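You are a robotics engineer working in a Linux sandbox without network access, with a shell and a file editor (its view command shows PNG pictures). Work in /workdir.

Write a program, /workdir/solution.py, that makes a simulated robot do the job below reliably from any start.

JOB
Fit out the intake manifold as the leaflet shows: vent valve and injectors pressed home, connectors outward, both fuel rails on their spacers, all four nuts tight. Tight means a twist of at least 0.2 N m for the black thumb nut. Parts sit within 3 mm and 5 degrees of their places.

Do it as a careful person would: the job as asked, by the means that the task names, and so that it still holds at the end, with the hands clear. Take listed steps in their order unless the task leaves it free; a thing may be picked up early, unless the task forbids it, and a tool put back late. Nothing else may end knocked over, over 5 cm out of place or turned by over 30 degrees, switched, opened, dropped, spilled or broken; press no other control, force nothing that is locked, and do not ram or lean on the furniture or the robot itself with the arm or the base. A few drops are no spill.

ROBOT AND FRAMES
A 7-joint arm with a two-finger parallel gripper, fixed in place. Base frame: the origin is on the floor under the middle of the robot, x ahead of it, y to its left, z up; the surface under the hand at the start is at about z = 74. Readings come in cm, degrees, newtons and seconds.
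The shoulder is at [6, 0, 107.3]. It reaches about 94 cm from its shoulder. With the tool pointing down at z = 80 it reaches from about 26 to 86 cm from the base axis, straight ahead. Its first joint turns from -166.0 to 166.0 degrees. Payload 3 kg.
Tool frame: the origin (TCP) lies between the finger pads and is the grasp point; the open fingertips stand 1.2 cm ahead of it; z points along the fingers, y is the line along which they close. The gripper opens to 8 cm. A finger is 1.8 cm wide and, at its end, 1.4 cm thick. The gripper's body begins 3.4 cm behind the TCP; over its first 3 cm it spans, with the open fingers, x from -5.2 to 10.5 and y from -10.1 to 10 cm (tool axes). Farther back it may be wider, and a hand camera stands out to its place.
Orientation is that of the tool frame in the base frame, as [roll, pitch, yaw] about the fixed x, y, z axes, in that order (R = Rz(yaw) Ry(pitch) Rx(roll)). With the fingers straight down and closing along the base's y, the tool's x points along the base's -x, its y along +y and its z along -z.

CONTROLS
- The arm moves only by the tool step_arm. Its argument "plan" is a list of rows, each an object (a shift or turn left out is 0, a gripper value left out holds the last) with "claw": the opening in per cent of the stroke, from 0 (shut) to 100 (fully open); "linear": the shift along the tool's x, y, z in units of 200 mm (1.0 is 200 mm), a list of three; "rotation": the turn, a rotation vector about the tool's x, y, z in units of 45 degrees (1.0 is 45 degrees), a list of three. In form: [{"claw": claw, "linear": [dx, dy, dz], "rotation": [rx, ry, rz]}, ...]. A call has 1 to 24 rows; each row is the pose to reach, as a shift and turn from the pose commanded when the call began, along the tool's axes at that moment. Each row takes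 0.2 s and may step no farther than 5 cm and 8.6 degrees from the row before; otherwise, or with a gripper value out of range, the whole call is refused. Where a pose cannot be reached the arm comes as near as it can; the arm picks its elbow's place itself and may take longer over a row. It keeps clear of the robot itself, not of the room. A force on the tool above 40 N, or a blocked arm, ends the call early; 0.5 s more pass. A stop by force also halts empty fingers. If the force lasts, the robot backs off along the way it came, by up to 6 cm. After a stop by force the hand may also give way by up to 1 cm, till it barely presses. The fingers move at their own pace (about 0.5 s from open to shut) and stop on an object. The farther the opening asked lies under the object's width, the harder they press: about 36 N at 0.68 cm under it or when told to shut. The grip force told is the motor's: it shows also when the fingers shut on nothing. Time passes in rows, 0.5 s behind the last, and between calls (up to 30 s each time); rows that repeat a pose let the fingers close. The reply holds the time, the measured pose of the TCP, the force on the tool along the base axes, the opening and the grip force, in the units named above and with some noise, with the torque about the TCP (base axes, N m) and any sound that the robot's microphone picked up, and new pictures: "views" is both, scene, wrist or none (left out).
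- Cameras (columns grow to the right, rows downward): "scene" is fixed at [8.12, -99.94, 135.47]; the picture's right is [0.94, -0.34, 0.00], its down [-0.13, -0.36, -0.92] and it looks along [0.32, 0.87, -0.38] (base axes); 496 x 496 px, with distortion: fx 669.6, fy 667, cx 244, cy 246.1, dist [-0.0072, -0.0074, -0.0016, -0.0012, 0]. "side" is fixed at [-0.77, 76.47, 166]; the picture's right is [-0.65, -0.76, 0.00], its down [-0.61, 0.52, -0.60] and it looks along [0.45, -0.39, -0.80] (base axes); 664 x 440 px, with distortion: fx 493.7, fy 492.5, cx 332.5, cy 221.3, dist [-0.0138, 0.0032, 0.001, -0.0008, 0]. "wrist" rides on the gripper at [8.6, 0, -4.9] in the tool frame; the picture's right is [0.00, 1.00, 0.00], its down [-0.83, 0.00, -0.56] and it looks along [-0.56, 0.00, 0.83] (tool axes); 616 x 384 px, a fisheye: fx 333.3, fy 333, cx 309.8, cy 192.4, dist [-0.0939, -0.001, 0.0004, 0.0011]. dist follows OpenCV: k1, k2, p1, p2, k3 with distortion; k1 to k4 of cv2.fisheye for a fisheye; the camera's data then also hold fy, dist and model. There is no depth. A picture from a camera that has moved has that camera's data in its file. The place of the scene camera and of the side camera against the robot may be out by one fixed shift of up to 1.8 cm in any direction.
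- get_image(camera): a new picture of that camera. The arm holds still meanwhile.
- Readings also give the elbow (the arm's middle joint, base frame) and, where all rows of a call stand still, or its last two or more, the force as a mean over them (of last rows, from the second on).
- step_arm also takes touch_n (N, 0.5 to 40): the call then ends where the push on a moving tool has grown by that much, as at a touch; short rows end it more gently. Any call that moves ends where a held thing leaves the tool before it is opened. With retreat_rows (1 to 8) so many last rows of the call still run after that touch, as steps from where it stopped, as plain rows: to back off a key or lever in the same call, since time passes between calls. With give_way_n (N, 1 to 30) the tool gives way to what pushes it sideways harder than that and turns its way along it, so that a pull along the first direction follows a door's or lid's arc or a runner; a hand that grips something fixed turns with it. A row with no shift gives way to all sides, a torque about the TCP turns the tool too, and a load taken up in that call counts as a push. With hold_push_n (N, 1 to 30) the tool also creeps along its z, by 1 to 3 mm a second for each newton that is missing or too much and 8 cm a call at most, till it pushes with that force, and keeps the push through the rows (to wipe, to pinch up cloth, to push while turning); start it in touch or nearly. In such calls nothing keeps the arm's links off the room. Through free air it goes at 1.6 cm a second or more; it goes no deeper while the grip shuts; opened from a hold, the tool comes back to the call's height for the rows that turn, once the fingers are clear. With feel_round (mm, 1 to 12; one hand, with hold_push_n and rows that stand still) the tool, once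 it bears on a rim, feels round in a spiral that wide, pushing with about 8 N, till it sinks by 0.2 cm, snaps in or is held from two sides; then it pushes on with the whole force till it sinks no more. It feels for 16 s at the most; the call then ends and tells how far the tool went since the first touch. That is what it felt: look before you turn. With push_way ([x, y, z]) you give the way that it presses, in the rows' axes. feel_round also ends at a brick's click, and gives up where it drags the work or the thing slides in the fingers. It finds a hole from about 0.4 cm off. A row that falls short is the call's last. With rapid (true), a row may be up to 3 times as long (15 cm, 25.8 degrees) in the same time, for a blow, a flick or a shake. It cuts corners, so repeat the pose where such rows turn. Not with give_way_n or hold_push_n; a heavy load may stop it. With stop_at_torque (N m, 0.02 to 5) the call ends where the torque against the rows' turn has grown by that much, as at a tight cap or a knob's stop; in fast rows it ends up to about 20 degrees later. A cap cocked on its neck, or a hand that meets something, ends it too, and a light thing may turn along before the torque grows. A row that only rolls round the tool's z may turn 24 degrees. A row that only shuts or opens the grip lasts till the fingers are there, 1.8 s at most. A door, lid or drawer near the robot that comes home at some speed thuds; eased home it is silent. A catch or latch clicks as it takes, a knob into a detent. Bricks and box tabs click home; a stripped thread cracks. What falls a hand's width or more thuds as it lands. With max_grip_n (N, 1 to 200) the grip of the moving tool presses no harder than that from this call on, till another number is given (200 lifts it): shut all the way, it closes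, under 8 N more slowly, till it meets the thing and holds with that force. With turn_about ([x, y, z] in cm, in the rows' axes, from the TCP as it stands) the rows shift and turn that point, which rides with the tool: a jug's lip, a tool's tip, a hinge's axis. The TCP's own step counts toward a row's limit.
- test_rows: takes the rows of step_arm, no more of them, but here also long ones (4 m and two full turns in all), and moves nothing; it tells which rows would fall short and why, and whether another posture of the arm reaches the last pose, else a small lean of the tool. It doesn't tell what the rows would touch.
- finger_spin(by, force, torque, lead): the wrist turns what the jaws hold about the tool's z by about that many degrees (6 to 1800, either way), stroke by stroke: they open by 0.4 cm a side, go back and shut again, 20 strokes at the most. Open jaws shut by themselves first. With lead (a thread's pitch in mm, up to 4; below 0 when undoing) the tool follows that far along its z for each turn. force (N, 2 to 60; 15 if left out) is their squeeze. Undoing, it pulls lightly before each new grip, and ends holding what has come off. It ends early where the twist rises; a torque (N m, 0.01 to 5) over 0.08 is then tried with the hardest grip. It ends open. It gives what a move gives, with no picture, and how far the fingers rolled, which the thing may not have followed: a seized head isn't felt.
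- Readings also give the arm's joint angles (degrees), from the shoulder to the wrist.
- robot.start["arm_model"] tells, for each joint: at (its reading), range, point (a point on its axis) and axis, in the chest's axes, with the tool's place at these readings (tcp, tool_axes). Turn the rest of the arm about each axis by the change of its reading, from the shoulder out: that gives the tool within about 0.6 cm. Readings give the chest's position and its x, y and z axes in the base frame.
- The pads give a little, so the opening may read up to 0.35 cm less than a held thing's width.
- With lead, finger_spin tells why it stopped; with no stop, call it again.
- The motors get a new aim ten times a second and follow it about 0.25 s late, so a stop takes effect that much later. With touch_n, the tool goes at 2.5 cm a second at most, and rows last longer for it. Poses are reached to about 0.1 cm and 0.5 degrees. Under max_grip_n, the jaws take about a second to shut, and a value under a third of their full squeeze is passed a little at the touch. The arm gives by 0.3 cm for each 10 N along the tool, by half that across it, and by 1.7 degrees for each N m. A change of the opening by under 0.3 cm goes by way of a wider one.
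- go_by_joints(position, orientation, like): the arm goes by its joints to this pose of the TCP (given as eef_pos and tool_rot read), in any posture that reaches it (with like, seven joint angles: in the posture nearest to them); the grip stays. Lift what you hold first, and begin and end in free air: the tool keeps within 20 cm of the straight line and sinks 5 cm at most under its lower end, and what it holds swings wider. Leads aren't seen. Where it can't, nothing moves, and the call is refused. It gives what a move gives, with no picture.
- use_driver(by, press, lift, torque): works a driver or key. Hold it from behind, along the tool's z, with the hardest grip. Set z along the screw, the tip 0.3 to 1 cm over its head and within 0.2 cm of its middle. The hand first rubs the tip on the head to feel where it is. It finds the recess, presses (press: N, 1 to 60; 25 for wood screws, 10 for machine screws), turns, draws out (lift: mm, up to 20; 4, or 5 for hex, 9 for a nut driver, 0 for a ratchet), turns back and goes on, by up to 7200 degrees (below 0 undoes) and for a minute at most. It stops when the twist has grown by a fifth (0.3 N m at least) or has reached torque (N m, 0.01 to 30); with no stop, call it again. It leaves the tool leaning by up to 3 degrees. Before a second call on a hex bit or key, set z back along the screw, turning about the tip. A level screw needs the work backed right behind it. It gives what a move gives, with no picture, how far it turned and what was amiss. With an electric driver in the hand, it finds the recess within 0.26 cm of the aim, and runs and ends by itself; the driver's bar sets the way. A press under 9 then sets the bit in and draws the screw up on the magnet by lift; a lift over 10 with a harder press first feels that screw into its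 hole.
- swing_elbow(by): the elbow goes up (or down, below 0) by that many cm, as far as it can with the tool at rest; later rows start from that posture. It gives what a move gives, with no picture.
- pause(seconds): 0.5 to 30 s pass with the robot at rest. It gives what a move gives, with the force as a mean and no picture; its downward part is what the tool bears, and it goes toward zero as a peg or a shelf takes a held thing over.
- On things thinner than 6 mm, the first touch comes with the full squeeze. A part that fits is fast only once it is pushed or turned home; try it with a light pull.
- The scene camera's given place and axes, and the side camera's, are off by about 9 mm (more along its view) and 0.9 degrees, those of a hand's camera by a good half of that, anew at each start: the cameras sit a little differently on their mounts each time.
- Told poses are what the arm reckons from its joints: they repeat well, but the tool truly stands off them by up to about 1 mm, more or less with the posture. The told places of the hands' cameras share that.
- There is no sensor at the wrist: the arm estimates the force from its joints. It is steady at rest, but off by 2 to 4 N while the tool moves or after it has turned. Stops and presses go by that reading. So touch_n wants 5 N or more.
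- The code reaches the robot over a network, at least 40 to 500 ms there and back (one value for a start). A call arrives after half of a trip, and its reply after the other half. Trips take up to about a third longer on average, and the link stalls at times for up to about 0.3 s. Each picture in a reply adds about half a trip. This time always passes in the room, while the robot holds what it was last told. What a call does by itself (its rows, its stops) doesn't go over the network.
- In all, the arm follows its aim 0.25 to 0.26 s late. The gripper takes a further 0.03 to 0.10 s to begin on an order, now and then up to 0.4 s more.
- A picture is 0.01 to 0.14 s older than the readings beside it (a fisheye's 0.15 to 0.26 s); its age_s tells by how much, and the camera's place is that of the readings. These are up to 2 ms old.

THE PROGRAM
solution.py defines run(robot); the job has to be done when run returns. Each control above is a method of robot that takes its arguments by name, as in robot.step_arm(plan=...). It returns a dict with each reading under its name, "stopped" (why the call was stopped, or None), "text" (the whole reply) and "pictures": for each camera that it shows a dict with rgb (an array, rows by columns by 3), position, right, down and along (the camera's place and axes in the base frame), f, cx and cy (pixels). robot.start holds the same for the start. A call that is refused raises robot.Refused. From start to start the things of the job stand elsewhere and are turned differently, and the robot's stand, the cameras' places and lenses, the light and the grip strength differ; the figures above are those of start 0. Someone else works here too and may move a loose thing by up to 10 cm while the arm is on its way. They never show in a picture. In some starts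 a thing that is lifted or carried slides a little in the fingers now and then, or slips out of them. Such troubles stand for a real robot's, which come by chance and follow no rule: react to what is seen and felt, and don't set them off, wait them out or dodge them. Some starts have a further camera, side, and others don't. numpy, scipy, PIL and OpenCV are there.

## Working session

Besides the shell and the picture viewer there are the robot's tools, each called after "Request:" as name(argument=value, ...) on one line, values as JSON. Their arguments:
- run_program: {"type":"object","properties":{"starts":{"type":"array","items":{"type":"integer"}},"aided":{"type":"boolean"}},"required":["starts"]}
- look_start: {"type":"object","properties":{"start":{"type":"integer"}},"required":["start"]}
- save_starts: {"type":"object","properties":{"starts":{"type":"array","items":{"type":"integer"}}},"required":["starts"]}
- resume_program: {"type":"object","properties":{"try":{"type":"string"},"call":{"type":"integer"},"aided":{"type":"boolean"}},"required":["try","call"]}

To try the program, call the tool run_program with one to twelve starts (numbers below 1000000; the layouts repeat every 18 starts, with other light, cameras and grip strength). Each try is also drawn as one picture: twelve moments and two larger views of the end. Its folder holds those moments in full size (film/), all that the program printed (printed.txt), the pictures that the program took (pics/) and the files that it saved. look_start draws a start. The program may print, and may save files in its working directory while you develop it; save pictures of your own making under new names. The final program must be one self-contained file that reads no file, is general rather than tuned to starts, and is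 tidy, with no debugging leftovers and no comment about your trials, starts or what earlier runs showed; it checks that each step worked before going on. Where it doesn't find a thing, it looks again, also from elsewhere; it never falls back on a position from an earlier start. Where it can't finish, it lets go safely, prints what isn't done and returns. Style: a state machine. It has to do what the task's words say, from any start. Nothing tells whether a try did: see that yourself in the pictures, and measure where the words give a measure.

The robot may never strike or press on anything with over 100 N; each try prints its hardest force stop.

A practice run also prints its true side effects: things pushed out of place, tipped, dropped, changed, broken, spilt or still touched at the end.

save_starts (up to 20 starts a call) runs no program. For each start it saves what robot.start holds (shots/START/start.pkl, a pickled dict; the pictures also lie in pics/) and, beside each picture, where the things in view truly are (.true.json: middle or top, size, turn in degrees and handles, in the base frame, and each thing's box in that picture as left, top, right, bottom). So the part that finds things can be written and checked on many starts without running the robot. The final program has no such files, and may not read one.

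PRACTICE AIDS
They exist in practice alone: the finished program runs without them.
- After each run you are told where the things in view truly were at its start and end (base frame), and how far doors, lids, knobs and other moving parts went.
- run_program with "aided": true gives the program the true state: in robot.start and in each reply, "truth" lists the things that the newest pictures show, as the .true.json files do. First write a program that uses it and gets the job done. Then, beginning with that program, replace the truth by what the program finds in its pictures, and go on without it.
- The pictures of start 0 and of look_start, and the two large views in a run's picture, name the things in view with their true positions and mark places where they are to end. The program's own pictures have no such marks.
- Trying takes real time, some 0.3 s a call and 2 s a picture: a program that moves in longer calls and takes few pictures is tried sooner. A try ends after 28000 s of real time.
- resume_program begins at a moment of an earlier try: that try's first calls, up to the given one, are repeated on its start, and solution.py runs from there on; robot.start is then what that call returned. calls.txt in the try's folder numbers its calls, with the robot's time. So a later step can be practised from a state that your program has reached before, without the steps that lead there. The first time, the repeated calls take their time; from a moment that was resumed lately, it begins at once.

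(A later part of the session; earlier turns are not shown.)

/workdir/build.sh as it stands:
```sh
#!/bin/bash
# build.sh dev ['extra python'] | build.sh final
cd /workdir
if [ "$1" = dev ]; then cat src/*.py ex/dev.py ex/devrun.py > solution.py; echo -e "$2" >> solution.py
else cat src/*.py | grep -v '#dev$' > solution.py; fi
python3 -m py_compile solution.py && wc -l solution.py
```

```bash
cd /workdir && cat src/b_arm.py && cat ex/dev.py ex/devrun.py && cat an.py
```

```text
# -------------------------------------------------------------------------------- arm

class Setback(Exception):
    """A step did not work out."""


class Kinematics:
    """The arm's chain, for many postures at a time. Angles are in degrees."""

    def __init__(self, start):
        model = start["arm_model"]
        chest = Pose(start["chest position"], np.array(start["chest axes"]).T)
        self.zero = np.array(model["at"])
        self.low, self.high = np.array(model["range"], float).T
        self.low[[1, 3]] = -60, 29  # the upper arm is not to lean far back, nor the elbow to pass its full stretch
        self.points = chest(model["point"])
        self.axes = unit(np.array(model["axis"]) @ chest.R.T)
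        self.tool = chest @ Pose(model["tcp"], Rotation.from_matrix(np.array(model["tool_axes"]).T).as_matrix())
        self.shoulder = self.points[0]
        self.cross = np.cross(np.eye(3), self.axes[:, None])

    def forward(self, q):
        """Tool positions and axes, and each joint's point and axis."""
        a = np.radians(np.atleast_2d(q) - self.zero)[:, :, None, None]
        steps = np.eye(3) + np.sin(a) * self.cross + (1 - np.cos(a)) * (self.cross @ self.cross)
        R, t, points, axes = np.tile(np.eye(3), (len(a), 1, 1)), 0, [], []
        for j in range(7):
            points.append(R @ self.points[j] + t)
            axes.append(R @ self.axes[j])
            R = R @ steps[:, j]
            t = points[j] - R @ self.points[j]
        return R @ self.tool.p + t, R @ self.tool.R, np.stack(points, 1), np.stack(axes, 1)

    def inverse(self, poses, seeds=None):
        """Postures for these poses, and how strained each is (infinite where out of reach)."""
        p, R = stack(poses)
        if seeds is None:
            q = np.tile([0.0, 20, 0, 115, 0, 45, 0], (len(p), 1))
            q[:, 0] = heading(p - 20 * R[:, :, 2] - self.shoulder)
            rest = np.swapaxes(self.forward(q)[1], 1, 2) @ R
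            roll = np.degrees(np.arctan2(rest[:, 1, 0] - rest[:, 0, 1], rest[:, 0, 0] + rest[:, 1, 1]))
            middle = (self.low[6] + self.high[6]) / 2
            q[:, 6] = middle + wrap(roll - middle)
        else:
            q = np.array(np.broadcast_to(seeds, (len(p), 7)), float)
        ease = np.array([1, 1, 0.3, 1, 1, 1, 1.0])
        for _ in range(30):
            at, now, points, axes = self.forward(q)
            miss = np.c_[(p - at) / 30, Rotation.from_matrix(R @ np.swapaxes(now, 1, 2)).as_rotvec()]
            if np.abs(miss).max() < 2e-4:
                break
            J = np.concatenate([np.cross(axes, at[:, None] - points) / 30, axes], 2)
            A = np.swapaxes(J, 1, 2) @ (J * ease[:, None]) + 2e-4 * np.eye(6)
            step = np.degrees(ease * (J @ np.linalg.solve(A, miss[..., None]))[..., 0])
            q += step * np.minimum(1, 20 / (np.abs(step).max(1, keepdims=True) + 1e-9))
            q[:, 3] = np.maximum(q[:, 3], self.low[3])
        spare = np.outer(4 + 8 * np.cos(np.radians(q[:, 4])) ** 2, np.arange(7) == 3)  # won by swinging the folded elbow out
        room = np.minimum(q - self.low, self.high + spare - q)
        strain = np.sum(np.maximum(0, 1 - room / 30) ** 2, 1) + ramp(q[:, 3] - self.high[3], -6, 6)
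        return q, np.where((np.abs(miss).max(1) < 2e-3) & (room.min(1) > 6), strain, np.inf)


class Arm:
    """Sends the tool along poses given in the base frame, and keeps the latest readings."""

    def __init__(self, robot):
        self.robot = robot
        self.chain = Kinematics(robot.start)
        self.mount = Pose()
        self.sounds = []  # snaps and pops not yet attended to, each with the tool's place
        self.read(robot.start)
        self.aim = self.pose

    def read(self, reply):
        self.pose = Pose(reply["eef_pos"], Rotation.from_euler("xyz", reply["tool_rot"], degrees=True).as_matrix())
        self.joints = np.array(reply["joint angles"], float)
        self.force = np.array(reply.get("mean force", reply["wrist_force"]), float)
        self.torque = np.array(reply["torque"], float)
        self.gap = reply["finger_gap"]
        self.squeeze = reply["grip_force"]
        self.width = self.gap + 0.0013 * self.squeeze  # allowing for the pads' give
        self.stopped = reply["stopped"] or next((key for key in reply if key.startswith("out of reach")), None)
        self.sounds += [(sound, self.pose.p) for sound in re.findall("snap|pop", reply.get("heard") or "")]
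        picture = reply.get("pictures", {}).get("wrist")
        self.view = View(picture, self.pose, self.gap, self.mount) if picture else None

    def call(self, control, **arguments):
        """Any control that leaves the tool at a pose of its own choosing."""
        reply = getattr(self.robot, control)(**arguments)
        self.read(reply)
        self.aim = self.pose
        return reply

    def picture(self):
        if self.view is None:
            picture = self.robot.get_image(camera="wrist")["pictures"]["wrist"]
            self.view = View(picture, self.pose, self.gap, self.mount)
        return self.view

    def send(self, rows, opening=None, look=False, **options):
        """One row for each pose. Tells whether all rows ran."""
        while rows:
            count = len(rows) if len(rows) <= 24 else min(24, len(rows) - 3)
            batch, rows, start = rows[:count], rows[count:], self.aim
            plan = [{"linear": (start.local(o.p) / 20).round(6).tolist(),
                     "rotation": (rotvec(start.R.T @ o.R) / 45).round(6).tolist()} for o in batch]
            if opening is not None:
                plan[0]["claw"] = float(np.clip(opening / 8 * 100, 0, 100))
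            self.read(self.robot.step_arm(plan=plan, views="wrist" if look and not rows else "none", **options))
            free = not rows and norm(self.force) < 4 and batch[-1].apart(self.pose)[0] > 0.25
            self.aim = self.pose if free or self.stopped or "hold_push_n" in options else batch[-1]
            if self.stopped:
                return False
        return True

    def move(self, *poses, step=4.5, rest=0, **options):
        """Straight from pose to pose, by step cm a row at the most, then so many rows at rest."""
        rows, last = [], self.aim
        for pose in poses:
            distance, degrees = last.apart(pose)
            count = int(np.ceil(max(distance / step, degrees / 8.3, 1e-6)))
            rows += [last.toward(pose, (k + 1) / count) for k in range(count)]
            last = pose
        return self.send(rows + [last] * rest, **options)

    def glide(self, path, step=4.7, rest=0, **options):
        """Along a finely divided path, easing in and out and round its corners."""
        path = [self.aim] + path
        ways = np.diff(stack(path)[0], axis=0)
        bends = np.r_[0, norm(np.diff(ways / (norm(ways)[:, None] + 0.05), axis=0)) ** 2]
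        cost = [max(d / step, a / 8.2) for d, a in (a.apart(b) for a, b in zip(path, path[1:]))]
        done = np.r_[0, np.cumsum(cost + 0.3 * (bends + np.roll(bends, -1)) + 1e-9)]
        pace = np.r_[0.55, np.ones(max(0, int(np.ceil(done[-1] - 1.35)))), 0.6, 0.2]
        marks = np.interp(np.cumsum(pace) / pace.sum() * done[-1], done, np.arange(len(path)))
        rows = [path[int(m)].toward(path[min(int(m) + 1, len(path) - 1)], m % 1) for m in marks[:-1]]
        return self.send(rows + [path[-1]] * (1 + rest), **options)

    def sweep(self, goal):
        """A path to goal as the joints would go, rising evenly, and its postures; no path if goal is out of reach."""
        q, strain = self.chain.inverse([self.aim, goal])
        q[0, 6] = self.joints[6] + wrap(q[0, 6] - self.joints[6])
        postures = np.linspace(*q, 50)
        p, R = self.chain.forward(postures)[:2]
        p[:, 2] = np.linspace(self.aim.p[2], goal.p[2], 50)
        return ([self.aim, *map(Pose, p[1:-1], R[1:-1]), goal] if np.isfinite(strain[1]) else None), postures

    def leap(self, pose, posture):
        """Goes to a pose by the joints, if the arm can."""
        with contextlib.suppress(self.robot.Refused):
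            self.call("go_by_joints", position=pose.p.tolist(), like=posture.tolist(),
                      orientation=Rotation.from_matrix(pose.R).as_euler("xyz", degrees=True).tolist())

    def raise_elbow(self):
        if abs(self.joints[2]) > 25:
            with contextlib.suppress(self.robot.Refused):
                self.call("swing_elbow", by=12)

    def grip(self, force=200, **options):
        self.send([self.aim], opening=0, max_grip_n=force, **options)

    def open(self, opening, **options):
        self.send([self.aim], opening=opening, **options)


import pickle, time as _time, sys as _sys
LOG=open('log.txt','w',buffering=1)
class Rec:
    def __init__(s,robot):
        s.r=robot; s.start=robot.start; s.Refused=robot.Refused; s.f=open('log.pkl','wb'); s.n=0; s.tag=''; s.t0=_time.time(); s.last=robot.start; s.truth=robot.start.get('truth')
        pickle.dump(dict(robot.start,tag='start',n=0),s.f)
    def __getattr__(s,name):
        fn=getattr(s.r,name)
        def call(**a):
            t=_time.time(); o=fn(**a); s.n+=1
            if o.get('truth'): s.truth=o['truth']
            if 'eef_pos' in o: s.last=o
            d=dict(o,tag=s.tag,n=s.n,call=name,args=a)
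            for k in ('eef_pos','tool_rot','finger_gap','joint angles'): d.setdefault(k,s.last[k])
            pickle.dump(d,s.f); s.f.flush()
            x={k:v for k,v in a.items() if k not in('plan','views','position','orientation','like')}
            if 'eef_pos' in o:
                print('  #%d %s%s%s %s t=%.0f/%.0f(%.1f) p=%s F=%s gap=%.2f/%.0f %s'%(s.n,'' if name=='step_arm' else name,len(a.get('plan',[])) or '','P' if o.get('pictures') else '',x or '',o['time_s'],_time.time()-s.t0,_time.time()-t,o['eef_pos'],o['wrist_force'],o['finger_gap'],o['grip_force'],(o['stopped'] or '')[:70]),
                 {k:v for k,v in o.items() if k not in KN and not k.startswith('stopped')} or '',file=LOG)
            else: print('  #%d %s %s'%(s.n,name,o['text'][:200] if name!='get_image' else ''),file=LOG)
            return o
        return call
KN=['stopped', 'text', 'time_s', 'eef_pos', 'tool_rot', 'wrist_force', 'torque', 'finger_gap', 'grip_force', 'joint angles', 'elbow', "joints allow a turn about the tool's z of", 'chest position', 'chest axes', 'truth', 'pictures', 'tag','mean force','stops so far','hardest press of base, trunk or arm so far']
def jpath(arm,goal):
    q,st=arm.chain.inverse([goal])
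    if not np.isfinite(st[0]): print('unreachable',goal.p,q,file=LOG); return None
    p,R,_,_=arm.chain.forward(np.linspace(arm.joints,q[0],30)[1:-1])
    z=np.linspace(arm.aim.p[2],goal.p[2],30)[1:-1]; p[:,2]=np.maximum(p[:,2],z)
    arm.want=q[0]
    return [Pose(a,b) for a,b in zip(p,R)]+[goal]
def go(arm,goal,**kw):
    path=jpath(arm,goal)
    if path:
        arm.glide(path,**kw); print('    q',arm.joints,arm.want.round(0),np.round(goal.apart(arm.pose),2),file=LOG)
    return path
def tru(robot,name,near):
    l=[t for t in robot.truth or [] if name in t['name']]
    if l:
        t=min(l,key=lambda t:norm(np.array(t['centre'])-near)); print('    truth',t['name'],t['centre'],t['yaw'],t['tilt'],t['foot_top_z'],file=LOG); return np.array(t['centre'])

import os,traceback
np.set_printoptions(precision=2,suppress=True,linewidth=170)
DEV={}
def note(*a,job=None,shape=None,pose=None,tool=None):
    r=DEV.get('robot'); a=list(a)
    if job: DEV['job']=job; r.tag=a[1]; a.append('t=%.0f'%r.last['time_s']); dump(job,a[1])
    w=DEV['job'].world
    if tool is not None:
        R=w.frame.R.T@tool.R; a+=[w.frame.local(tool.p).round(1),'h%d p%d r%d'%(heading(np.cross(R[:,1],UP)),np.degrees(np.arcsin(R[2,0])),np.degrees(np.arcsin(R[2,1])))]
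    if shape is not None:
        c=pose(shape.middle); a+=['at',w.frame.local(c).round(1),'t%.0f'%angle(pose.axis,UP)]
        l=[t for t in r.truth or [] if shape.name in t['name'] and norm(t['centre']-c)<3]
        if l:
            t=min(l,key=lambda t:norm(t['centre']-c)); a+=['TRUE',(t['centre']-c)@DEV['job'].arm.pose.R,'t%s y%s/%.0f'%(t['tilt'],t['yaw'],heading(pose.R[:,0]))]
        DEV.setdefault('fits',open('fits.pkl','ab')); pickle.dump((r.n,a[0],shape.name,pose.p,pose.R),DEV['fits']); DEV['fits'].flush()
    print(*a,file=LOG)
SHAPES={s.name:s for s in (INJECTOR,VALVE,SPACER,NUT,RAIL,RACK,BOARD,BLOCK,LEAFLET,PEGS)}
def dump(job,state):
    if not job.world or job.world.mat is None: return
    w=job.world; seats=sum(job.steps,[]); P=lambda o:(o.p,o.R)
    d=dict(n=DEV['robot'].n,state=state,time=DEV['robot'].last['time_s'],pos=DEV['robot'].last['eef_pos'],frame=P(w.frame),mat=w.mat,mount=P(job.arm.mount),gain=job.hand.sight.gain,done=[s.done for s in seats],
           things=[(t.shape.name,P(t.pose),seats.index(t.seat) if t.seat else None) for t in w.things[2:]])
    with open('states.pkl','ab') as f: pickle.dump(d,f)
def restore(job,d):
    w=job.world=World(Pose(*d['frame'])); w.mat=d['mat']; seats=sum(job.steps,[])
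    for s,x in zip(seats,d['done']): s.done=s.sound=s.fast=x
    for n,p,k in d['things']:
        w.things.append(Thing(SHAPES[n],Pose(*p))); w.things[-1].seat=None if k is None else seats[k]
    si=Sight.__new__(Sight); si.world=w; si.gain=d['gain']; job.arm.mount=Pose(*d['mount']); job.arm.view=None
    job.hand=Hand(job.arm,si); job.planner=job.hand.planner
def states(folder):
    out=[]
    try:
        f=open(folder+'/states.pkl','rb')
        while True: out.append(pickle.load(f))
    except Exception: return out
def run(robot):
    import glob
    robot=DEV['robot']=Rec(robot); job=Job(robot)
    if robot.start['time_s']>1:
        s=os.getcwd().split('_start')[-1].split('_')[0]
        c=[d for f in glob.glob(f'/workdir/runs/*_start{s}')+glob.glob(f'/workdir/runs/*_start{s}_*') for d in states(f) if d['state']=='CHOOSE']
        d=min(c,key=lambda d:norm(np.array(d['pos'])-robot.start['eef_pos'])+abs(d['time']-robot.start['time_s'])/100)
        print('resume',d['n'],d['time'],robot.start['time_s'],file=LOG); restore(job,d); job.locate=lambda:State.CHOOSE; robot.n=d['n']
    if 'STOP' in globals():
        ch=job.choose; job.choose=lambda:State.LEAVE if STOP(job) else ch()
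    try: job.run()
    except Exception: print(traceback.format_exc(),file=LOG); print(traceback.format_exc()[-600:])
import sys,re,glob,collections
# an.py RUNPREFIX : anomalies only
for d in sorted(glob.glob(f'runs/{sys.argv[1]}*')):
    n=0; C=collections.Counter(); out=[]; cur=''
    for l in open(d+'/log.txt'):
        m=re.match(r'  #(\d+)',l)
        if m: n=int(m[1]); t=re.search(r't=(\d+)/(\d+)',l) or t; continue
        l=re.sub(r'\[ ','[',re.sub(r' +\]',']',re.sub(r' +',' ',l.strip()))); w=l.split()
        if not w: continue
        if w[0]=='==': C[w[1]]+=1; cur=w[1]+':'+w[-2][:3]
        elif w[0] in('SETBACK','Traceback') or l.startswith('home False') or l.startswith('spun False') or 'Error' in l: out.append('   %d %s %s'%(n,cur,l[:130]))
        elif w[0]=='check' and float(w[1])<0.55: out.append('   %d %s %s'%(n,cur,l[:60]))
    print(d[5:],'t=%s/%s'%(t[1],t[2]),' '.join('%s%d'%(k[:4].lower(),C[k]) for k in 'PICK SEARCH SURVEY MOVE_ASIDE TOW ADJUST TIGHTEN RECOVER'.split() if C[k]),open(d+'/printed.txt').read().strip()[-70:]); print('\n'.join(out[:int(sys.argv[2]) if sys.argv[2:] else 12])) if out else 0
```

```bash
cd /workdir && python3 an.py 028 0 && ./build.sh dev "STOP=lambda job:job.tries[State.RECOVER]>8 or job.tries[State.SURVEY]>2 or job.tries[State.PICK]>10"; df -h /workdir | tail -1
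```

```text
028_start108 t=196/317 pick2 sear6 surv1 move2 reco6 Not done: 8 x injector, 4 x spacer, 2 x fuel rail, 4 x nut

028_start109 t=3030/3094 pick23 sear4 surv1 move4 adju5 tigh8 The manifold is fitted out.
028_start113 t=3846/4384 pick23 sear4 surv1 move3 adju4 tigh10 reco1 The manifold is fitted out.

028_start114 t=5258/5642 pick24 sear5 surv1 move5 adju13 tigh13 reco15 Not done: 2 x injector, 1 x nut

028_start118 t=6272/6956 pick25 sear6 surv1 move6 adju2 tigh12 reco1 Not done: 1 x nut

028_start119 t=2503/2220 pick24 sear5 surv1 move4 adju4 tigh8 reco1 The manifold is fitted out.

028_start121 t=1151/1201 pick20 sear9 surv4 move7 adju4 reco2 Not done: 1 x injector, 4 x spacer, 2 x fuel rail, 4 x nut

028_start122 t=2683/2717 pick21 sear2 surv1 move2 adju3 tigh9 The manifold is fitted out.

2321 solution.py
/dev/vda        252G  7.2G   75G   9% /
```

Request:
run_program(starts=[126,129,130,132,133,134,136,139], aided=true)

```text
start 126: the program ran to its end; ended at 2140 s after 606 calls; force stops 0; side effects: none; picture: runs/032_start126/film.png
truly, at the start (base frame, cm): rail spacer middle [53.7, 1.7, 75.5], turned 69.0 degrees; rail spacer middle [65.6, -3.4, 75.5], turned -90.0 degrees; rail spacer middle [32.5, -15.7, 75.5], turned -60.0 degrees; rail spacer middle [61.0, -0.4, 75.5], turned -83.0 degrees; fuel rail middle [72.8, 47.8, 75.2], turned -88.0 degrees; fuel rail middle [73.2, 0.5, 75.2], turned -92.0 degrees; fuel injector middle [33.2, 40.2, 74.9], turned -81.0 degrees; fuel injector middle [34.0, 56.7, 74.9], turned 0.0 degrees; fuel injector middle [35.3, 45.8, 74.9], turned 102.0 degrees; fuel injector middle [56.9, 69.8, 74.9], turned -165.0 degrees; fuel injector middle [33.5, 28.7, 74.9], turned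 109.0 degrees; fuel injector middle [64.2, 50.1, 74.9], turned 67.0 degrees; fuel injector middle [46.8, 69.3, 74.9], turned 120.0 degrees; fuel injector middle [69.5, 23.9, 74.9], turned 46.0 degrees; black thumb nut middle [55.4, -6.2, 75.6], turned 177.0 degrees; black thumb nut middle [58.8, -25.4, 74.8], turned 117.0 degrees
truly, at the end (base frame, cm): rail spacer middle [43.2, 35.2, 84.5], turned 139.0 degrees; rail spacer middle [58.8, 12.8, 84.5], turned -63.0 degrees; rail spacer middle [43.1, 12.8, 84.5], turned -3.0 degrees; rail spacer middle [58.9, 35.2, 84.5], turned -36.0 degrees; fuel rail middle [41.9, 24.0, 85.6], turned -90.0 degrees; fuel rail middle [60.0, 24.0, 85.6], turned 90.0 degrees; fuel injector middle [62.0, 29.6, 82.3], turned 90.0 degrees; fuel injector middle [40.0, 29.6, 82.3], turned -91.0 degrees; fuel injector middle [62.0, 18.4, 82.3], turned 90.0 degrees; fuel injector middle [40.0, 40.8, 82.3], turned -90.0 degrees; fuel injector middle [62.0, 7.2, 82.3], turned 91.0 degrees; fuel injector middle [40.0, 7.2, 82.3], turned -90.0 degrees; fuel injector middle [40.0, 18.4, 82.3], turned -90.0 degrees; fuel injector middle [62.0, 40.8, 82.3], turned 90.0 degrees; black thumb nut middle [58.8, 35.2, 87.6], turned -177.0 degrees; black thumb nut middle [43.2, 12.8, 87.6], turned 148.0 degrees
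The manifold is fitted out.

start 129: the program ran to its end; ended at 2321 s after 621 calls; force stops 0; side effects: none; picture: runs/032_start129/film.png
truly, at the start (base frame, cm): rail spacer middle [3.1, -43.0, 75.5], turned 143.0 degrees; rail spacer middle [-11.7, -65.0, 75.5], turned 65.0 degrees; rail spacer middle [2.3, -81.5, 75.5], turned 135.0 degrees; rail spacer middle [-10.1, -55.9, 75.5], turned 87.0 degrees; fuel rail middle [55.8, -46.2, 75.2], turned -135.0 degrees; fuel rail middle [24.3, -78.0, 75.2], turned -136.0 degrees; fuel injector middle [39.8, -7.6, 74.9], turned 77.0 degrees; fuel injector middle [56.3, -15.0, 74.9], turned 150.0 degrees; fuel injector middle [42.7, -49.8, 74.9], turned -49.0 degrees; fuel injector middle [59.2, -22.9, 74.9], turned 120.0 degrees; fuel injector middle [46.0, -12.4, 74.9], turned 13.0 degrees; fuel injector middle [52.2, -39.4, 74.9], turned 154.0 degrees; fuel injector middle [68.4, -45.4, 74.9], turned -29.0 degrees; fuel injector middle [58.9, -34.4, 74.9], turned -172.0 degrees; black thumb nut middle [18.5, -74.3, 74.8], turned 100.0 degrees; black thumb nut middle [27.1, -67.4, 74.8], turned -56.0 degrees
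truly, at the end (base frame, cm): rail spacer middle [27.1, -33.9, 84.5], turned -177.0 degrees; rail spacer middle [38.2, -45.0, 84.5], turned 129.0 degrees; rail spacer middle [22.4, -60.8, 84.5], turned 162.0 degrees; rail spacer middle [11.3, -49.7, 84.5], turned 120.0 degrees; fuel rail middle [18.3, -41.0, 85.6], turned -135.0 degrees; fuel rail middle [31.1, -53.7, 85.6], turned 45.0 degrees; fuel injector middle [36.5, -51.2, 82.3], turned 45.0 degrees; fuel injector middle [44.4, -43.3, 82.3], turned 46.0 degrees; fuel injector middle [28.8, -27.7, 82.3], turned -135.0 degrees; fuel injector middle [5.1, -51.4, 82.3], turned -135.0 degrees; fuel injector middle [28.6, -59.1, 82.3], turned 47.0 degrees; fuel injector middle [13.0, -43.5, 82.3], turned -134.0 degrees; fuel injector middle [20.9, -35.6, 82.3], turned -135.0 degrees; fuel injector middle [20.7, -67.0, 82.3], turned 44.0 degrees; black thumb nut middle [27.1, -34.0, 87.6], turned 83.0 degrees; black thumb nut middle [38.2, -45.0, 87.6], turned -82.0 degrees
The manifold is fitted out.

start 130: the program ran to its end; ended at 2363 s after 645 calls; force stops 0; side effects: none; picture: runs/032_start130/film.png
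truly, at the start (base frame, cm): rail spacer middle [53.7, 5.0, 75.5], turned -109.0 degrees; rail spacer middle [69.4, 8.9, 76.3], turned 165.0 degrees; rail spacer middle [38.8, 14.3, 75.5], turned -3.0 degrees; rail spacer middle [73.4, 28.3, 75.5], turned 92.0 degrees; fuel rail middle [41.5, 60.2, 75.2], turned 132.0 degrees; fuel rail middle [80.0, 29.9, 75.2], turned -44.0 degrees; fuel injector middle [32.6, 25.0, 74.9], turned 57.0 degrees; fuel injector middle [14.7, 60.1, 74.9], turned 29.0 degrees; fuel injector middle [25.4, 44.0, 74.9], turned 96.0 degrees; fuel injector middle [22.1, 31.2, 74.9], turned 41.0 degrees; fuel injector middle [36.7, 57.6, 74.9], turned -177.0 degrees; fuel injector middle [54.4, 58.5, 74.9], turned -53.0 degrees; fuel injector middle [15.2, 40.1, 74.9], turned -20.0 degrees; fuel injector middle [42.5, 73.9, 74.9], turned 100.0 degrees; black thumb nut middle [76.4, 24.0, 74.8], turned 143.0 degrees; black thumb nut middle [43.8, 10.3, 74.8], turned 60.0 degrees
truly, at the end (base frame, cm): rail spacer middle [60.8, 29.4, 84.5], turned -89.0 degrees; rail spacer middle [49.8, 18.4, 84.5], turned 179.0 degrees; rail spacer middle [34.0, 34.2, 84.5], turned 25.0 degrees; rail spacer middle [45.0, 45.3, 84.5], turned 115.0 degrees; fuel rail middle [53.8, 38.2, 85.6], turned 135.0 degrees; fuel rail middle [41.0, 25.4, 85.6], turned -45.0 degrees; fuel injector middle [35.6, 28.0, 82.3], turned -47.0 degrees; fuel injector middle [51.4, 12.2, 82.3], turned -45.0 degrees; fuel injector middle [59.1, 35.7, 82.3], turned 135.0 degrees; fuel injector middle [27.7, 35.9, 82.3], turned -45.0 degrees; fuel injector middle [43.3, 51.5, 82.3], turned 137.0 degrees; fuel injector middle [51.2, 43.6, 82.3], turned 135.0 degrees;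 fuel injector middle [67.0, 27.8, 82.3], turned 136.0 degrees; fuel injector middle [43.5, 20.1, 82.3], turned -45.0 degrees; black thumb nut middle [60.8, 29.4, 87.6], turned 118.0 degrees; black thumb nut middle [45.0, 45.2, 87.6], turned 80.0 degrees
The manifold is fitted out.

start 132: the program ran to its end; ended at 2405 s after 650 calls; force stops 0; side effects: none; picture: runs/032_start132/film.png
truly, at the start (base frame, cm): rail spacer middle [55.5, 5.9, 75.5], turned 46.0 degrees; rail spacer middle [55.2, -21.3, 75.5], turned -106.0 degrees; rail spacer middle [55.1, 10.7, 75.5], turned -74.0 degrees; rail spacer middle [42.7, -10.7, 76.3], turned 109.0 degrees; fuel rail middle [63.3, 36.9, 75.2], turned -91.0 degrees; fuel rail middle [60.9, -7.9, 75.2], turned -89.0 degrees; fuel injector middle [26.2, 27.3, 74.9], turned -174.0 degrees; fuel injector middle [24.2, 47.7, 74.9], turned 65.0 degrees; fuel injector middle [20.4, 28.6, 74.9], turned 67.0 degrees; fuel injector middle [32.8, 36.8, 75.5], turned -106.0 degrees; fuel injector middle [46.5, 57.4, 74.9], turned -143.0 degrees; fuel injector middle [57.1, 19.5, 74.9], turned 162.0 degrees; fuel injector middle [54.9, 56.3, 74.9], turned -73.0 degrees; fuel injector middle [48.6, 40.1, 76.8], turned -174.0 degrees; black thumb nut middle [23.2, -6.3, 74.8], turned -52.0 degrees; black thumb nut middle [22.0, -16.8, 74.8], turned -64.0 degrees
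truly, at the end (base frame, cm): rail spacer middle [33.2, 25.1, 84.5], turned 80.0 degrees; rail spacer middle [48.7, 25.2, 84.5], turned -36.0 degrees; rail spacer middle [33.2, 2.8, 84.5], turned -64.0 degrees; rail spacer middle [48.7, 2.8, 84.5], turned 149.0 degrees; fuel rail middle [31.9, 14.0, 85.6], turned -90.0 degrees; fuel rail middle [50.0, 14.0, 85.6], turned 90.0 degrees; fuel injector middle [30.0, 8.4, 82.3], turned -90.0 degrees; fuel injector middle [52.0, 19.6, 82.3], turned 90.0 degrees; fuel injector middle [30.0, 19.6, 82.3], turned -89.0 degrees; fuel injector middle [52.0, 8.4, 82.3], turned 89.0 degrees; fuel injector middle [30.0, 30.8, 82.3], turned -90.0 degrees; fuel injector middle [30.0, -2.8, 82.3], turned -90.0 degrees; fuel injector middle [52.0, 30.8, 82.3], turned 90.0 degrees; fuel injector middle [52.0, -2.8, 82.3], turned 91.0 degrees; black thumb nut middle [33.2, 2.8, 87.6], turned 13.0 degrees; black thumb nut middle [48.8, 25.2, 87.6], turned -11.0 degrees
The manifold is fitted out.

start 133: the program ran to its end; ended at 1358 s after 480 calls; force stops 0; side effects: im injector on the floor; picture: runs/032_start133/film.png
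truly, at the start (base frame, cm): rail spacer middle [76.5, 45.4, 75.5], turned 50.0 degrees; rail spacer middle [57.8, 30.5, 76.3], turned 118.0 degrees; rail spacer middle [49.0, 61.5, 75.5], turned -169.0 degrees; rail spacer middle [53.0, 6.0, 75.5], turned -142.0 degrees; fuel rail middle [29.2, 77.2, 75.2], turned -56.0 degrees; fuel rail middle [65.6, 40.9, 75.2], turned -45.0 degrees; fuel injector middle [-5.0, 68.7, 74.9], turned -32.0 degrees; fuel injector middle [6.4, 74.9, 74.9], turned 137.0 degrees; fuel injector middle [9.9, 47.1, 74.9], turned -179.0 degrees; fuel injector middle [12.1, 43.8, 74.9], turned 157.0 degrees; fuel injector middle [18.0, 36.4, 74.9], turned -21.0 degrees; fuel injector middle [0.5, 52.4, 74.9], turned 134.0 degrees; fuel injector middle [22.1, 76.8, 75.7], turned -46.0 degrees; fuel injector middle [22.7, 66.8, 75.5], turned -20.0 degrees; black thumb nut middle [61.5, 24.8, 75.6], turned 149.0 degrees; black thumb nut middle [47.0, 6.1, 74.8], turned -176.0 degrees
truly, at the end (base frame, cm): rail spacer middle [76.5, 45.4, 75.5], turned 50.0 degrees; rail spacer middle [57.8, 30.5, 76.3], turned 118.0 degrees; rail spacer middle [49.0, 61.5, 75.5], turned -169.0 degrees; rail spacer middle [53.0, 6.0, 75.5], turned -142.0 degrees; fuel rail middle [29.2, 77.2, 75.2], turned -56.0 degrees; fuel rail middle [65.6, 40.9, 75.2], turned -45.0 degrees; fuel injector middle [37.1, 57.7, 82.3], turned 135.0 degrees; fuel injector middle [29.2, 65.6, 82.3], turned 136.0 degrees; fuel injector middle [-21.1, 21.2, 0.9], turned 75.0 degrees; fuel injector middle [21.5, 42.1, 82.3], turned -44.0 degrees; fuel injector middle [37.3, 26.3, 82.3], turned -44.0 degrees; fuel injector middle [52.9, 41.9, 82.3], turned 133.0 degrees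; fuel injector middle [45.0, 49.8, 82.3], turned 136.0 degrees; fuel injector middle [13.6, 50.0, 82.3], turned -45.0 degrees; black thumb nut middle [61.5, 24.8, 75.6], turned 149.0 degrees; black thumb nut middle [47.0, 6.1, 74.8], turned -176.0 degrees
Not done: 3 x injector, 4 x spacer, 2 x fuel rail, 4 x nut

start 134: the program ran to its end; ended at 1301 s after 455 calls; force stops 0; side effects: none; picture: runs/032_start134/film.png
truly, at the start (base frame, cm): rail spacer middle [87.6, -2.6, 75.5], turned 100.0 degrees; rail spacer middle [81.6, 9.4, 75.5], turned 96.0 degrees; rail spacer middle [63.7, 27.9, 75.5], turned -18.0 degrees; rail spacer middle [78.7, 14.2, 75.5], turned 152.0 degrees; fuel rail middle [53.8, 48.2, 75.2], turned -45.0 degrees; fuel rail middle [84.6, 15.6, 75.2], turned -44.0 degrees; fuel injector middle [26.8, 47.4, 74.9], turned -142.0 degrees; fuel injector middle [39.2, 52.9, 74.9], turned -175.0 degrees; fuel injector middle [19.8, 42.6, 74.9], turned 143.0 degrees; fuel injector middle [35.3, 15.8, 74.9], turned 74.0 degrees; fuel injector middle [18.5, 29.3, 74.9], turned 87.0 degrees; fuel injector middle [54.9, 38.0, 74.9], turned -170.0 degrees; fuel injector middle [45.5, 43.7, 74.9], turned -34.0 degrees; fuel injector middle [26.5, 56.8, 74.9], turned 30.0 degrees; black thumb nut middle [41.6, 8.1, 74.8], turned 118.0 degrees; black thumb nut middle [65.8, -5.6, 75.6], turned 153.0 degrees
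truly, at the end (base frame, cm): rail spacer middle [87.6, -2.6, 75.5], turned 100.0 degrees; rail spacer middle [81.6, 9.4, 75.5], turned 96.0 degrees; rail spacer middle [63.7, 27.9, 75.5], turned -18.0 degrees; rail spacer middle [75.7, -14.8, 75.5], turned 151.0 degrees; fuel rail middle [53.8, 48.2, 75.2], turned -45.0 degrees; fuel rail middle [84.6, 15.6, 75.2], turned -44.0 degrees; fuel injector middle [58.5, -2.0, 82.3], turned -45.0 degrees; fuel injector middle [58.3, 29.4, 82.3], turned 135.0 degrees; fuel injector middle [66.2, 21.5, 82.3], turned 135.0 degrees; fuel injector middle [42.7, 13.8, 82.3], turned -43.0 degrees; fuel injector middle [74.1, 13.6, 82.3], turned 139.0 degrees; fuel injector middle [54.8, 5.8, 78.0], turned 121.0 degrees; fuel injector middle [50.4, 37.3, 82.3], turned 135.0 degrees; fuel injector middle [50.6, 5.9, 82.3], turned -45.0 degrees; black thumb nut middle [41.6, 8.1, 74.8], turned 118.0 degrees; black thumb nut middle [65.8, -5.6, 75.6], turned 153.0 degrees
Not done: 1 x injector, 4 x spacer, 2 x fuel rail, 4 x nut

start 136: the program ran to its end; ended at 2633 s after 721 calls; force stops 0; side effects: none; picture: runs/032_start136/film.png
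truly, at the start (base frame, cm): rail spacer middle [38.8, -29.1, 75.5], turned -103.0 degrees; rail spacer middle [45.3, -53.8, 76.3], turned -66.0 degrees; rail spacer middle [58.9, -42.4, 75.5], turned -53.0 degrees; rail spacer middle [56.0, -71.7, 75.5], turned 167.0 degrees; fuel rail middle [75.5, 9.4, 75.2], turned -94.0 degrees; fuel rail middle [76.3, -49.2, 75.2], turned -90.0 degrees; fuel injector middle [48.2, 23.9, 74.9], turned 100.0 degrees; fuel injector middle [58.2, 21.5, 74.9], turned 51.0 degrees; fuel injector middle [65.9, 3.3, 74.9], turned 131.0 degrees; fuel injector middle [40.8, 15.0, 74.9], turned 169.0 degrees; fuel injector middle [40.6, 0.7, 74.9], turned 163.0 degrees; fuel injector middle [89.2, 7.3, 74.9], turned -20.0 degrees; fuel injector middle [69.7, 23.1, 74.9], turned 84.0 degrees; fuel injector middle [37.8, 5.6, 74.9], turned -5.0 degrees; black thumb nut middle [66.1, -60.1, 74.8], turned 91.0 degrees; black thumb nut middle [68.3, -47.1, 74.8], turned 52.0 degrees
truly, at the end (base frame, cm): rail spacer middle [48.2, -32.2, 84.5], turned -92.0 degrees; rail spacer middle [63.7, -9.8, 84.5], turned -12.0 degrees; rail spacer middle [63.8, -32.2, 84.5], turned -29.0 degrees; rail spacer middle [48.2, -9.8, 84.5], turned 175.0 degrees; fuel rail middle [65.0, -21.0, 85.6], turned 90.0 degrees; fuel rail middle [46.9, -21.0, 85.6], turned -90.0 degrees; fuel injector middle [45.0, -37.8, 82.3], turned -89.0 degrees; fuel injector middle [67.0, -15.4, 82.3], turned 92.0 degrees; fuel injector middle [67.0, -26.6, 82.3], turned 92.0 degrees; fuel injector middle [67.0, -4.2, 82.3], turned 91.0 degrees; fuel injector middle [45.0, -15.4, 82.3], turned -91.0 degrees; fuel injector middle [45.0, -4.2, 82.3], turned -91.0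 degrees; fuel injector middle [45.0, -26.6, 82.3], turned -89.0 degrees; fuel injector middle [67.0, -37.8, 82.3], turned 91.0 degrees; black thumb nut middle [48.2, -32.2, 87.6], turned 78.0 degrees; black thumb nut middle [63.8, -32.2, 87.6], turned 31.0 degrees
The manifold is fitted out.

start 139: the program ran to its end; ended at 2400 s after 722 calls; force stops 0; side effects: none; picture: runs/032_start139/film.png
truly, at the start (base frame, cm): rail spacer middle [67.2, -23.2, 75.5], turned -89.0 degrees; rail spacer middle [40.7, -48.1, 75.5], turned -178.0 degrees; rail spacer middle [46.6, -27.6, 75.5], turned 177.0 degrees; rail spacer middle [50.6, -32.9, 76.3], turned -143.0 degrees; fuel rail middle [72.2, 16.8, 75.2], turned -90.0 degrees; fuel rail middle [72.3, -35.8, 75.2], turned -91.0 degrees; fuel injector middle [36.4, 3.0, 74.9], turned -178.0 degrees; fuel injector middle [32.6, 14.2, 74.9], turned 1.0 degrees; fuel injector middle [66.2, 11.4, 74.9], turned 63.0 degrees; fuel injector middle [34.0, 29.1, 74.9], turned 12.0 degrees; fuel injector middle [62.0, 30.1, 74.9], turned -21.0 degrees; fuel injector middle [66.9, 4.1, 74.9], turned -11.0 degrees; fuel injector middle [80.3, 21.2, 74.9], turned 7.0 degrees; fuel injector middle [63.9, 18.3, 74.9], turned 70.0 degrees; black thumb nut middle [36.2, -16.7, 74.8], turned -17.0 degrees; black thumb nut middle [64.1, -33.8, 74.8], turned -50.0 degrees
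truly, at the end (base frame, cm): rail spacer middle [43.1, -17.2, 84.5], turned -91.0 degrees; rail spacer middle [43.1, 5.2, 84.5], turned -101.0 degrees; rail spacer middle [58.8, 5.2, 84.5], turned -126.0 degrees; rail spacer middle [58.8, -17.2, 84.5], turned -125.0 degrees; fuel rail middle [60.1, -6.0, 85.6], turned 90.0 degrees; fuel rail middle [42.0, -5.9, 85.6], turned -90.0 degrees; fuel injector middle [40.0, -22.8, 82.3], turned -90.0 degrees; fuel injector middle [62.0, -0.4, 82.3], turned 90.0 degrees; fuel injector middle [62.0, -22.8, 82.3], turned 90.0 degrees; fuel injector middle [40.0, -11.6, 82.3], turned -90.0 degrees; fuel injector middle [62.0, -11.6, 82.3], turned 90.0 degrees; fuel injector middle [62.0, 10.8, 82.3], turned 90.0 degrees; fuel injector middle [40.0, -0.4, 82.3], turned -90.0 degrees; fuel injector middle [40.0, 10.7, 82.3], turned -88.0 degrees; black thumb nut middle [-7.2, -17.3, 5.4], turned -156.0 degrees; black thumb nut middle [58.8, -17.2, 87.6], turned -61.0 degrees
Not done: 1 x nut
```

```bash
cd /workdir && python3 an.py 032 20
```

```text
032_start126 t=2140/2758 pick22 sear3 surv1 move3 tigh8 The manifold is fitted out.
   439 TIGHTEN:nut spun False 910.0 None [0.01 0.03 -0.18]
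   442 TIGHTEN:nut spun False 940.0 None [-0.01 -0.02 0.11]
   471 TIGHTEN:nut spun False 1120.0 None [-0.02 -0.02 0.13]
   474 TIGHTEN:nut spun False 900.0 None [0.01 0.02 -0.04]
   502 TIGHTEN:nut spun False 1020.0 None [0. 0.01 -0.24]
   505 TIGHTEN:nut spun False 890.0 None [-0.01 0.05 -0.1]
   532 TIGHTEN:nut spun False 1010.0 None [-0.02 0.09 -0.31]
   535 TIGHTEN:nut spun False 900.0 None [-0.01 0.03 -0.33]
032_start129 t=2321/2970 pick22 sear3 surv1 move3 tigh8 The manifold is fitted out.
   452 TIGHTEN:nut spun False 1130.0 None [0.08 -0.02 -0.47]
   455 TIGHTEN:nut spun False 900.0 None [0.09 -0.03 -0.26]
   482 TIGHTEN:nut spun False 1210.0 None [0.14 -0.01 -0.4]
   485 TIGHTEN:nut spun False 900.0 None [0.1 0.01 -0.3]
   488 TIGHTEN:nut spun False 900.0 None [0.07 -0.03 0.31]
   516 TIGHTEN:nut spun False 1050.0 None [0.14 -0.01 -0.14]
   519 TIGHTEN:nut spun False 900.0 None [0.04 0.03 -0.29]
   547 TIGHTEN:nut spun False 1020.0 None [0.11 -0.01 -0.27]
   550 TIGHTEN:nut spun False 890.0 None [0.16 -0.04 -0.26]
032_start130 t=2363/2886 pick23 sear4 surv1 move4 adju2 tigh8 The manifold is fitted out.
   483 TIGHTEN:nut spun False 1090.0 None [0.03 -0.03 -0.34]
   486 TIGHTEN:nut spun False 900.0 None [0.01 0.02 -0.2]
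   513 TIGHTEN:nut spun False 1200.0 None [-0.02 0. -0.28]
   516 TIGHTEN:nut spun False 900.0 None [-0.02 -0.01 -0.21]
   544 TIGHTEN:nut spun False 1080.0 None [-0.03 0.03 -0.31]
   547 TIGHTEN:nut spun False 900.0 None [0. 0.01 -0.28]
   573 TIGHTEN:nut spun False 1000.0 None [-0.01 0.03 -0.21]
   576 TIGHTEN:nut spun False 900.0 None [-0.06 -0. -0.21]
032_start132 t=2405/3140 pick22 sear3 surv1 move3 tigh9 reco1 The manifold is fitted out.
   462 TIGHTEN:nut SETBACK out of reach, approached as far as the arm can
   470 TIGHTEN:nut spun False 658.0 None [0.04 0.02 -0.06]
   473 TIGHTEN:nut spun False 663.0 None [0.08 -0.07 -0.36]
   476 TIGHTEN:nut spun False 744.0 None [0.06 -0.07 -0.2]
   506 TIGHTEN:nut spun False 1100.0 None [0.04 -0.04 -0.46]
   509 TIGHTEN:nut spun False 900.0 None [0.05 -0.02 -0.42]
   537 TIGHTEN:nut spun False 1000.0 None [0.04 -0.05 -0.17]
   540 TIGHTEN:nut spun False 900.0 None [0.05 -0.01 -0.2]
   567 TIGHTEN:nut spun False 1060.0 None [0.05 -0.01 -0.31]
   570 TIGHTEN:nut spun False 890.0 None [0.03 -0.04 -0.16]
032_start133 t=1358/1837 pick14 sear5 surv5 move3 adju9 reco1 Not done: 3 x injector, 4 x spacer, 2 x fuel rail, 4 x nut
   235 RIGHT:inj SETBACK the injector slipped out
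   449 CHECK:inj check 0.21 [0.06 0.19 0.77] [-0.1 11.2 -120.8] at [4.6 -9.5 
   465 CHECK:inj check 0.24 [-0.05 0.27 0.72] [7.6 9.9 -112.1] at [4.9 -9.5 8
032_start134 t=1300/1760 pick17 sear9 surv5 move6 adju1 reco3 Not done: 1 x injector, 4 x spacer, 2 x fuel rail, 4 x nut
   110 PICK:inj SETBACK the fingers did not get hold of the injector
   225 RIGHT:inj SETBACK the injector slipped out
   302 FIT:inj SETBACK the injector slipped out
   420 CHECK:inj check 0.18 [-0.36 -0.71 1.51] [-10.9 -2.1 52.1] at [-15.4 -1
   437 CHECK:inj check 0.19 [0.16 0.16 0.34] [-3.9 -10.7 136.] at [-16. -9.4 
032_start136 t=2633/3364 pick24 sear5 surv1 move5 adju2 tigh8 The manifold is fitted out.
   417 FIT:spa home False [-0. 0.08 4.32]
   423 FIT:spa home False [-0.11 -0.02 4.35]
   429 FIT:spa home False [0.09 -0.02 4.28]
   553 TIGHTEN:nut spun False 1130.0 None [0. -0.13 -0.14]
   556 TIGHTEN:nut spun False 900.0 None [0.03 -0.11 -0.04]
   584 TIGHTEN:nut spun False 1040.0 None [0.01 -0.08 -0.36]
   587 TIGHTEN:nut spun False 900.0 None [0.01 -0.09 -0.17]
   615 TIGHTEN:nut spun False 1040.0 None [-0.03 -0.11 -0.14]
   618 TIGHTEN:nut spun False 900.0 None [0.03 -0.11 -0.21]
   647 TIGHTEN:nut spun False 1040.0 None [-0.02 -0.16 -0.19]
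   650 TIGHTEN:nut spun False 900.0 None [0.01 -0.16 -0.23]
032_start139 t=2400/3288 pick34 sear16 surv4 move8 adju1 tigh3 reco5 Not done: 1 x nut
   130 RIGHT:inj SETBACK the injector slipped out
   327 MOVE_ASIDE:inj SETBACK the injector slipped out
   543 FIT:nut SETBACK the nut slipped out
   571 TIGHTEN:nut spun False 1160.0 None [0.07 0.06 -0.28]
   574 TIGHTEN:nut spun False 900.0 None [0.02 0.03 -0.19]
   603 TIGHTEN:nut spun False 1010.0 None [0.04 0.01 -0.22]
   606 TIGHTEN:nut spun False 890.0 None [0.04 0.02 -0.11]
   634 TIGHTEN:nut spun False 1010.0 None [0.04 -0.01 -0.27]
   637 TIGHTEN:nut spun False 900.0 None [0.05 -0.01 -0.28]
   688 PICK:nut SETBACK the fingers did not get hold of the nut
   699 PICK:nut SETBACK the fingers did not get hold of the nut
```

```bash
cd /workdir && cat ls.py; python3 ls.py 032_start133 222:245 v
```

```text
import sys,re
# ls.py run [from:to call] [v]: compact log ; default only anomalies
run=sys.argv[1]; a,b=map(int,sys.argv[2].split(':')) if len(sys.argv)>2 else (0,9999); mode=sys.argv[3] if len(sys.argv)>3 else 's'
n=0; out=''
def sq(l): return re.sub(r'\[ ','[',re.sub(r' +\]',']',re.sub(r' +',' ',l)))
for l in open(f'runs/{run}/log.txt'):
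    l=l.rstrip(); m=re.match(r'  #(\d+)',l)
    if m: n=int(m[1])
    if not a<=n<=b: continue
    if m:
        if mode=='v': out+='\n '+sq(re.sub(r" t=\S+|'|,|\{'stops so far[^}]*\}|, 'stops so far[^}]*|stopped in ",'',l)).replace('the force on the tool changed by as much as was','TOUCH')[:170]
        continue
    l=sq(l)
    if mode in 'vn': out+='\n'+l; continue
    w=l.split()
    if not w: continue
    if w[0]=='==':
        if w[1]=='PICK': out+='\n%d %s'%(n,w[-2][:3])
        elif w[1] not in('CHOOSE','RIGHT','FIT','CHECK','RECOVER'): out+=' '+w[1]
    elif w[0]=='confirm': out+=' %s%s%s'%(w[2],'/1' if w[1]=='1' else '',re.search(r'at (\[.*?\] t\d+)',l)[1])
    elif w[0]=='grasp': out+=' %s %s%s'%(w[1],w[-2],w[-1] if w[-1]!='r0' else '')
    elif w[0]=='hold': out+=' H%s/%.0f'%(w[1][1:],float(re.search(r'slant (\S+)',l)[1]))
    elif w[0]=='placing': out+=' >%s'%w[1]
    elif w[0]=='line': pass
    elif w[0]=='felt': out+=' felt'
    elif w[0]=='home': out+=' '+l.replace('home True ','')
    elif w[0]=='check': out+=' '+l.split(' at ')[0].replace('check 0','C')+(' '+w[-1] if 'TRUE' in l else '')
    else: out+=' | '+l
print(out.replace('-0.','-.').replace(' 0.',' .').replace('[0.','[.'))

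  #222 4 p=[38.26 56.32 88.73] F=[-.7 -1.1 -.1] gap=4.35/0
== CHECK injector t=593
  #223 18P p=[35.02 54.28 92.79] F=[-1.6 .2 .2] gap=7.99/0
  #224 9P p=[38.16 60.07 93.29] F=[-4.0 -1.0 -1.7] gap=7.99/0
check .64 [.21 -.05 -.1] [-.9 -.9 .1] at [-5.4 11. 8.2] t1 TRUE [-.02 -.05 .06] t0 y135.0/-45
== CHOOSE injector t=600
== PICK injector t=600
  #225 17P p=[70.73 22.1 83.77] F=[-3.1 -1.9 -1.0] gap=3.35/0
confirm 3 .60 [.05 1.64] at [43.4 9.7 1.4] t59 TRUE [.09 -.05 .11] t58 y5.0/-177
grasp c1.8 w1.9/3.2 True [43.5 9.6 2.5] h138 p0 r0
  #226 4 p=[70.71 22.1 83.76] F=[-2.8 -.7 .0] gap=3.16/0
  #227 15 {touch_n: 7} p=[70.73 22.06 76.77] F=[.2 .2 -.9] gap=3.16/0
  #228 1 {max_grip_n: 200} p=[70.71 22.09 76.75] F=[-.1 -.5 -.7] gap=1.79/34
  #229 4 p=[70.72 22.06 79.75] F=[1.4 -.5 -1.9] gap=1.79/33
== RIGHT injector t=620
  #230 22 p=[48.3 31.02 87.64] F=[3.0 1.2 .5] gap=1.79/34
  #231 3 p=[48.24 31.0 86.91] F=[3.5 1.5 2.9] gap=1.79/34
  #232 3 {max_grip_n: 3} p=[48.23 31.0 86.89] F=[3.2 1.6 2.7] gap=1.88/4
  #233 18 {touch_n: 14} p=[48.16 31.03 83.25] F=[-2.3 -1.0 -1.5] gap=1.06/0 row 12: the held thing left the tool; the commanded pose is
  #234 1 {max_grip_n: 200} p=[48.17 31.04 83.24] F=[-2.4 -1.3 -1.4] gap=0.00/13
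  #235 7P p=[48.76 30.46 86.79] F=[-.3 -1.0 -1.6] gap=0.00/12
SETBACK the injector slipped out
== RECOVER injector t=635
  #236 1 p=[48.76 30.46 86.78] F=[-.7 -.8 -1.3] gap=0.99/0
  #237 4 p=[48.68 30.48 92.36] F=[-.7 -1.9 -2.6] gap=0.99/0
== SEARCH injector t=638
  #238 14P p=[47.4 30.3 95.6] F=[-2.6 -1.2 -2.8] gap=7.99/0
  #239 14P p=[48.7 29.74 95.57] F=[-3.5 -1.7 -2.9] gap=7.99/0
== CHOOSE injector t=646
== PICK injector t=646
  #240 9P p=[49.74 23.97 83.31] F=[-2.8 -1.8 -5.4] gap=5.00/0
confirm 3 .73 [.25 2.93] at [25.5 -3.5 1.4] t92 TRUE [.17 .05 -.16] t90 y29.0/-137
grasp c3.2 w3.7/5.0 True [26.1 -3.7 2.4] h163 p-9 r2
  #241 4 p=[49.95 24.06 83.42] F=[-2.5 -.5 -3.1] gap=5.00/0
  #242 15 {touch_n: 7} p=[49.05 24.99 76.55] F=[.1 -1.6 -.7] gap=5.00/0
  #243 1 {max_grip_n: 200} p=[49.04 24.98 76.55] F=[.7 -1.7 -.9] gap=3.49/34
  #244 4 p=[49.05 24.99 79.48] F=[-2.2 -2.0 -.4] gap=3.49/34
== RIGHT injector t=662
  #245 24 p=[49.39 31.2 86.24] F=[1.8 .2 .2] gap=3.49/34
```

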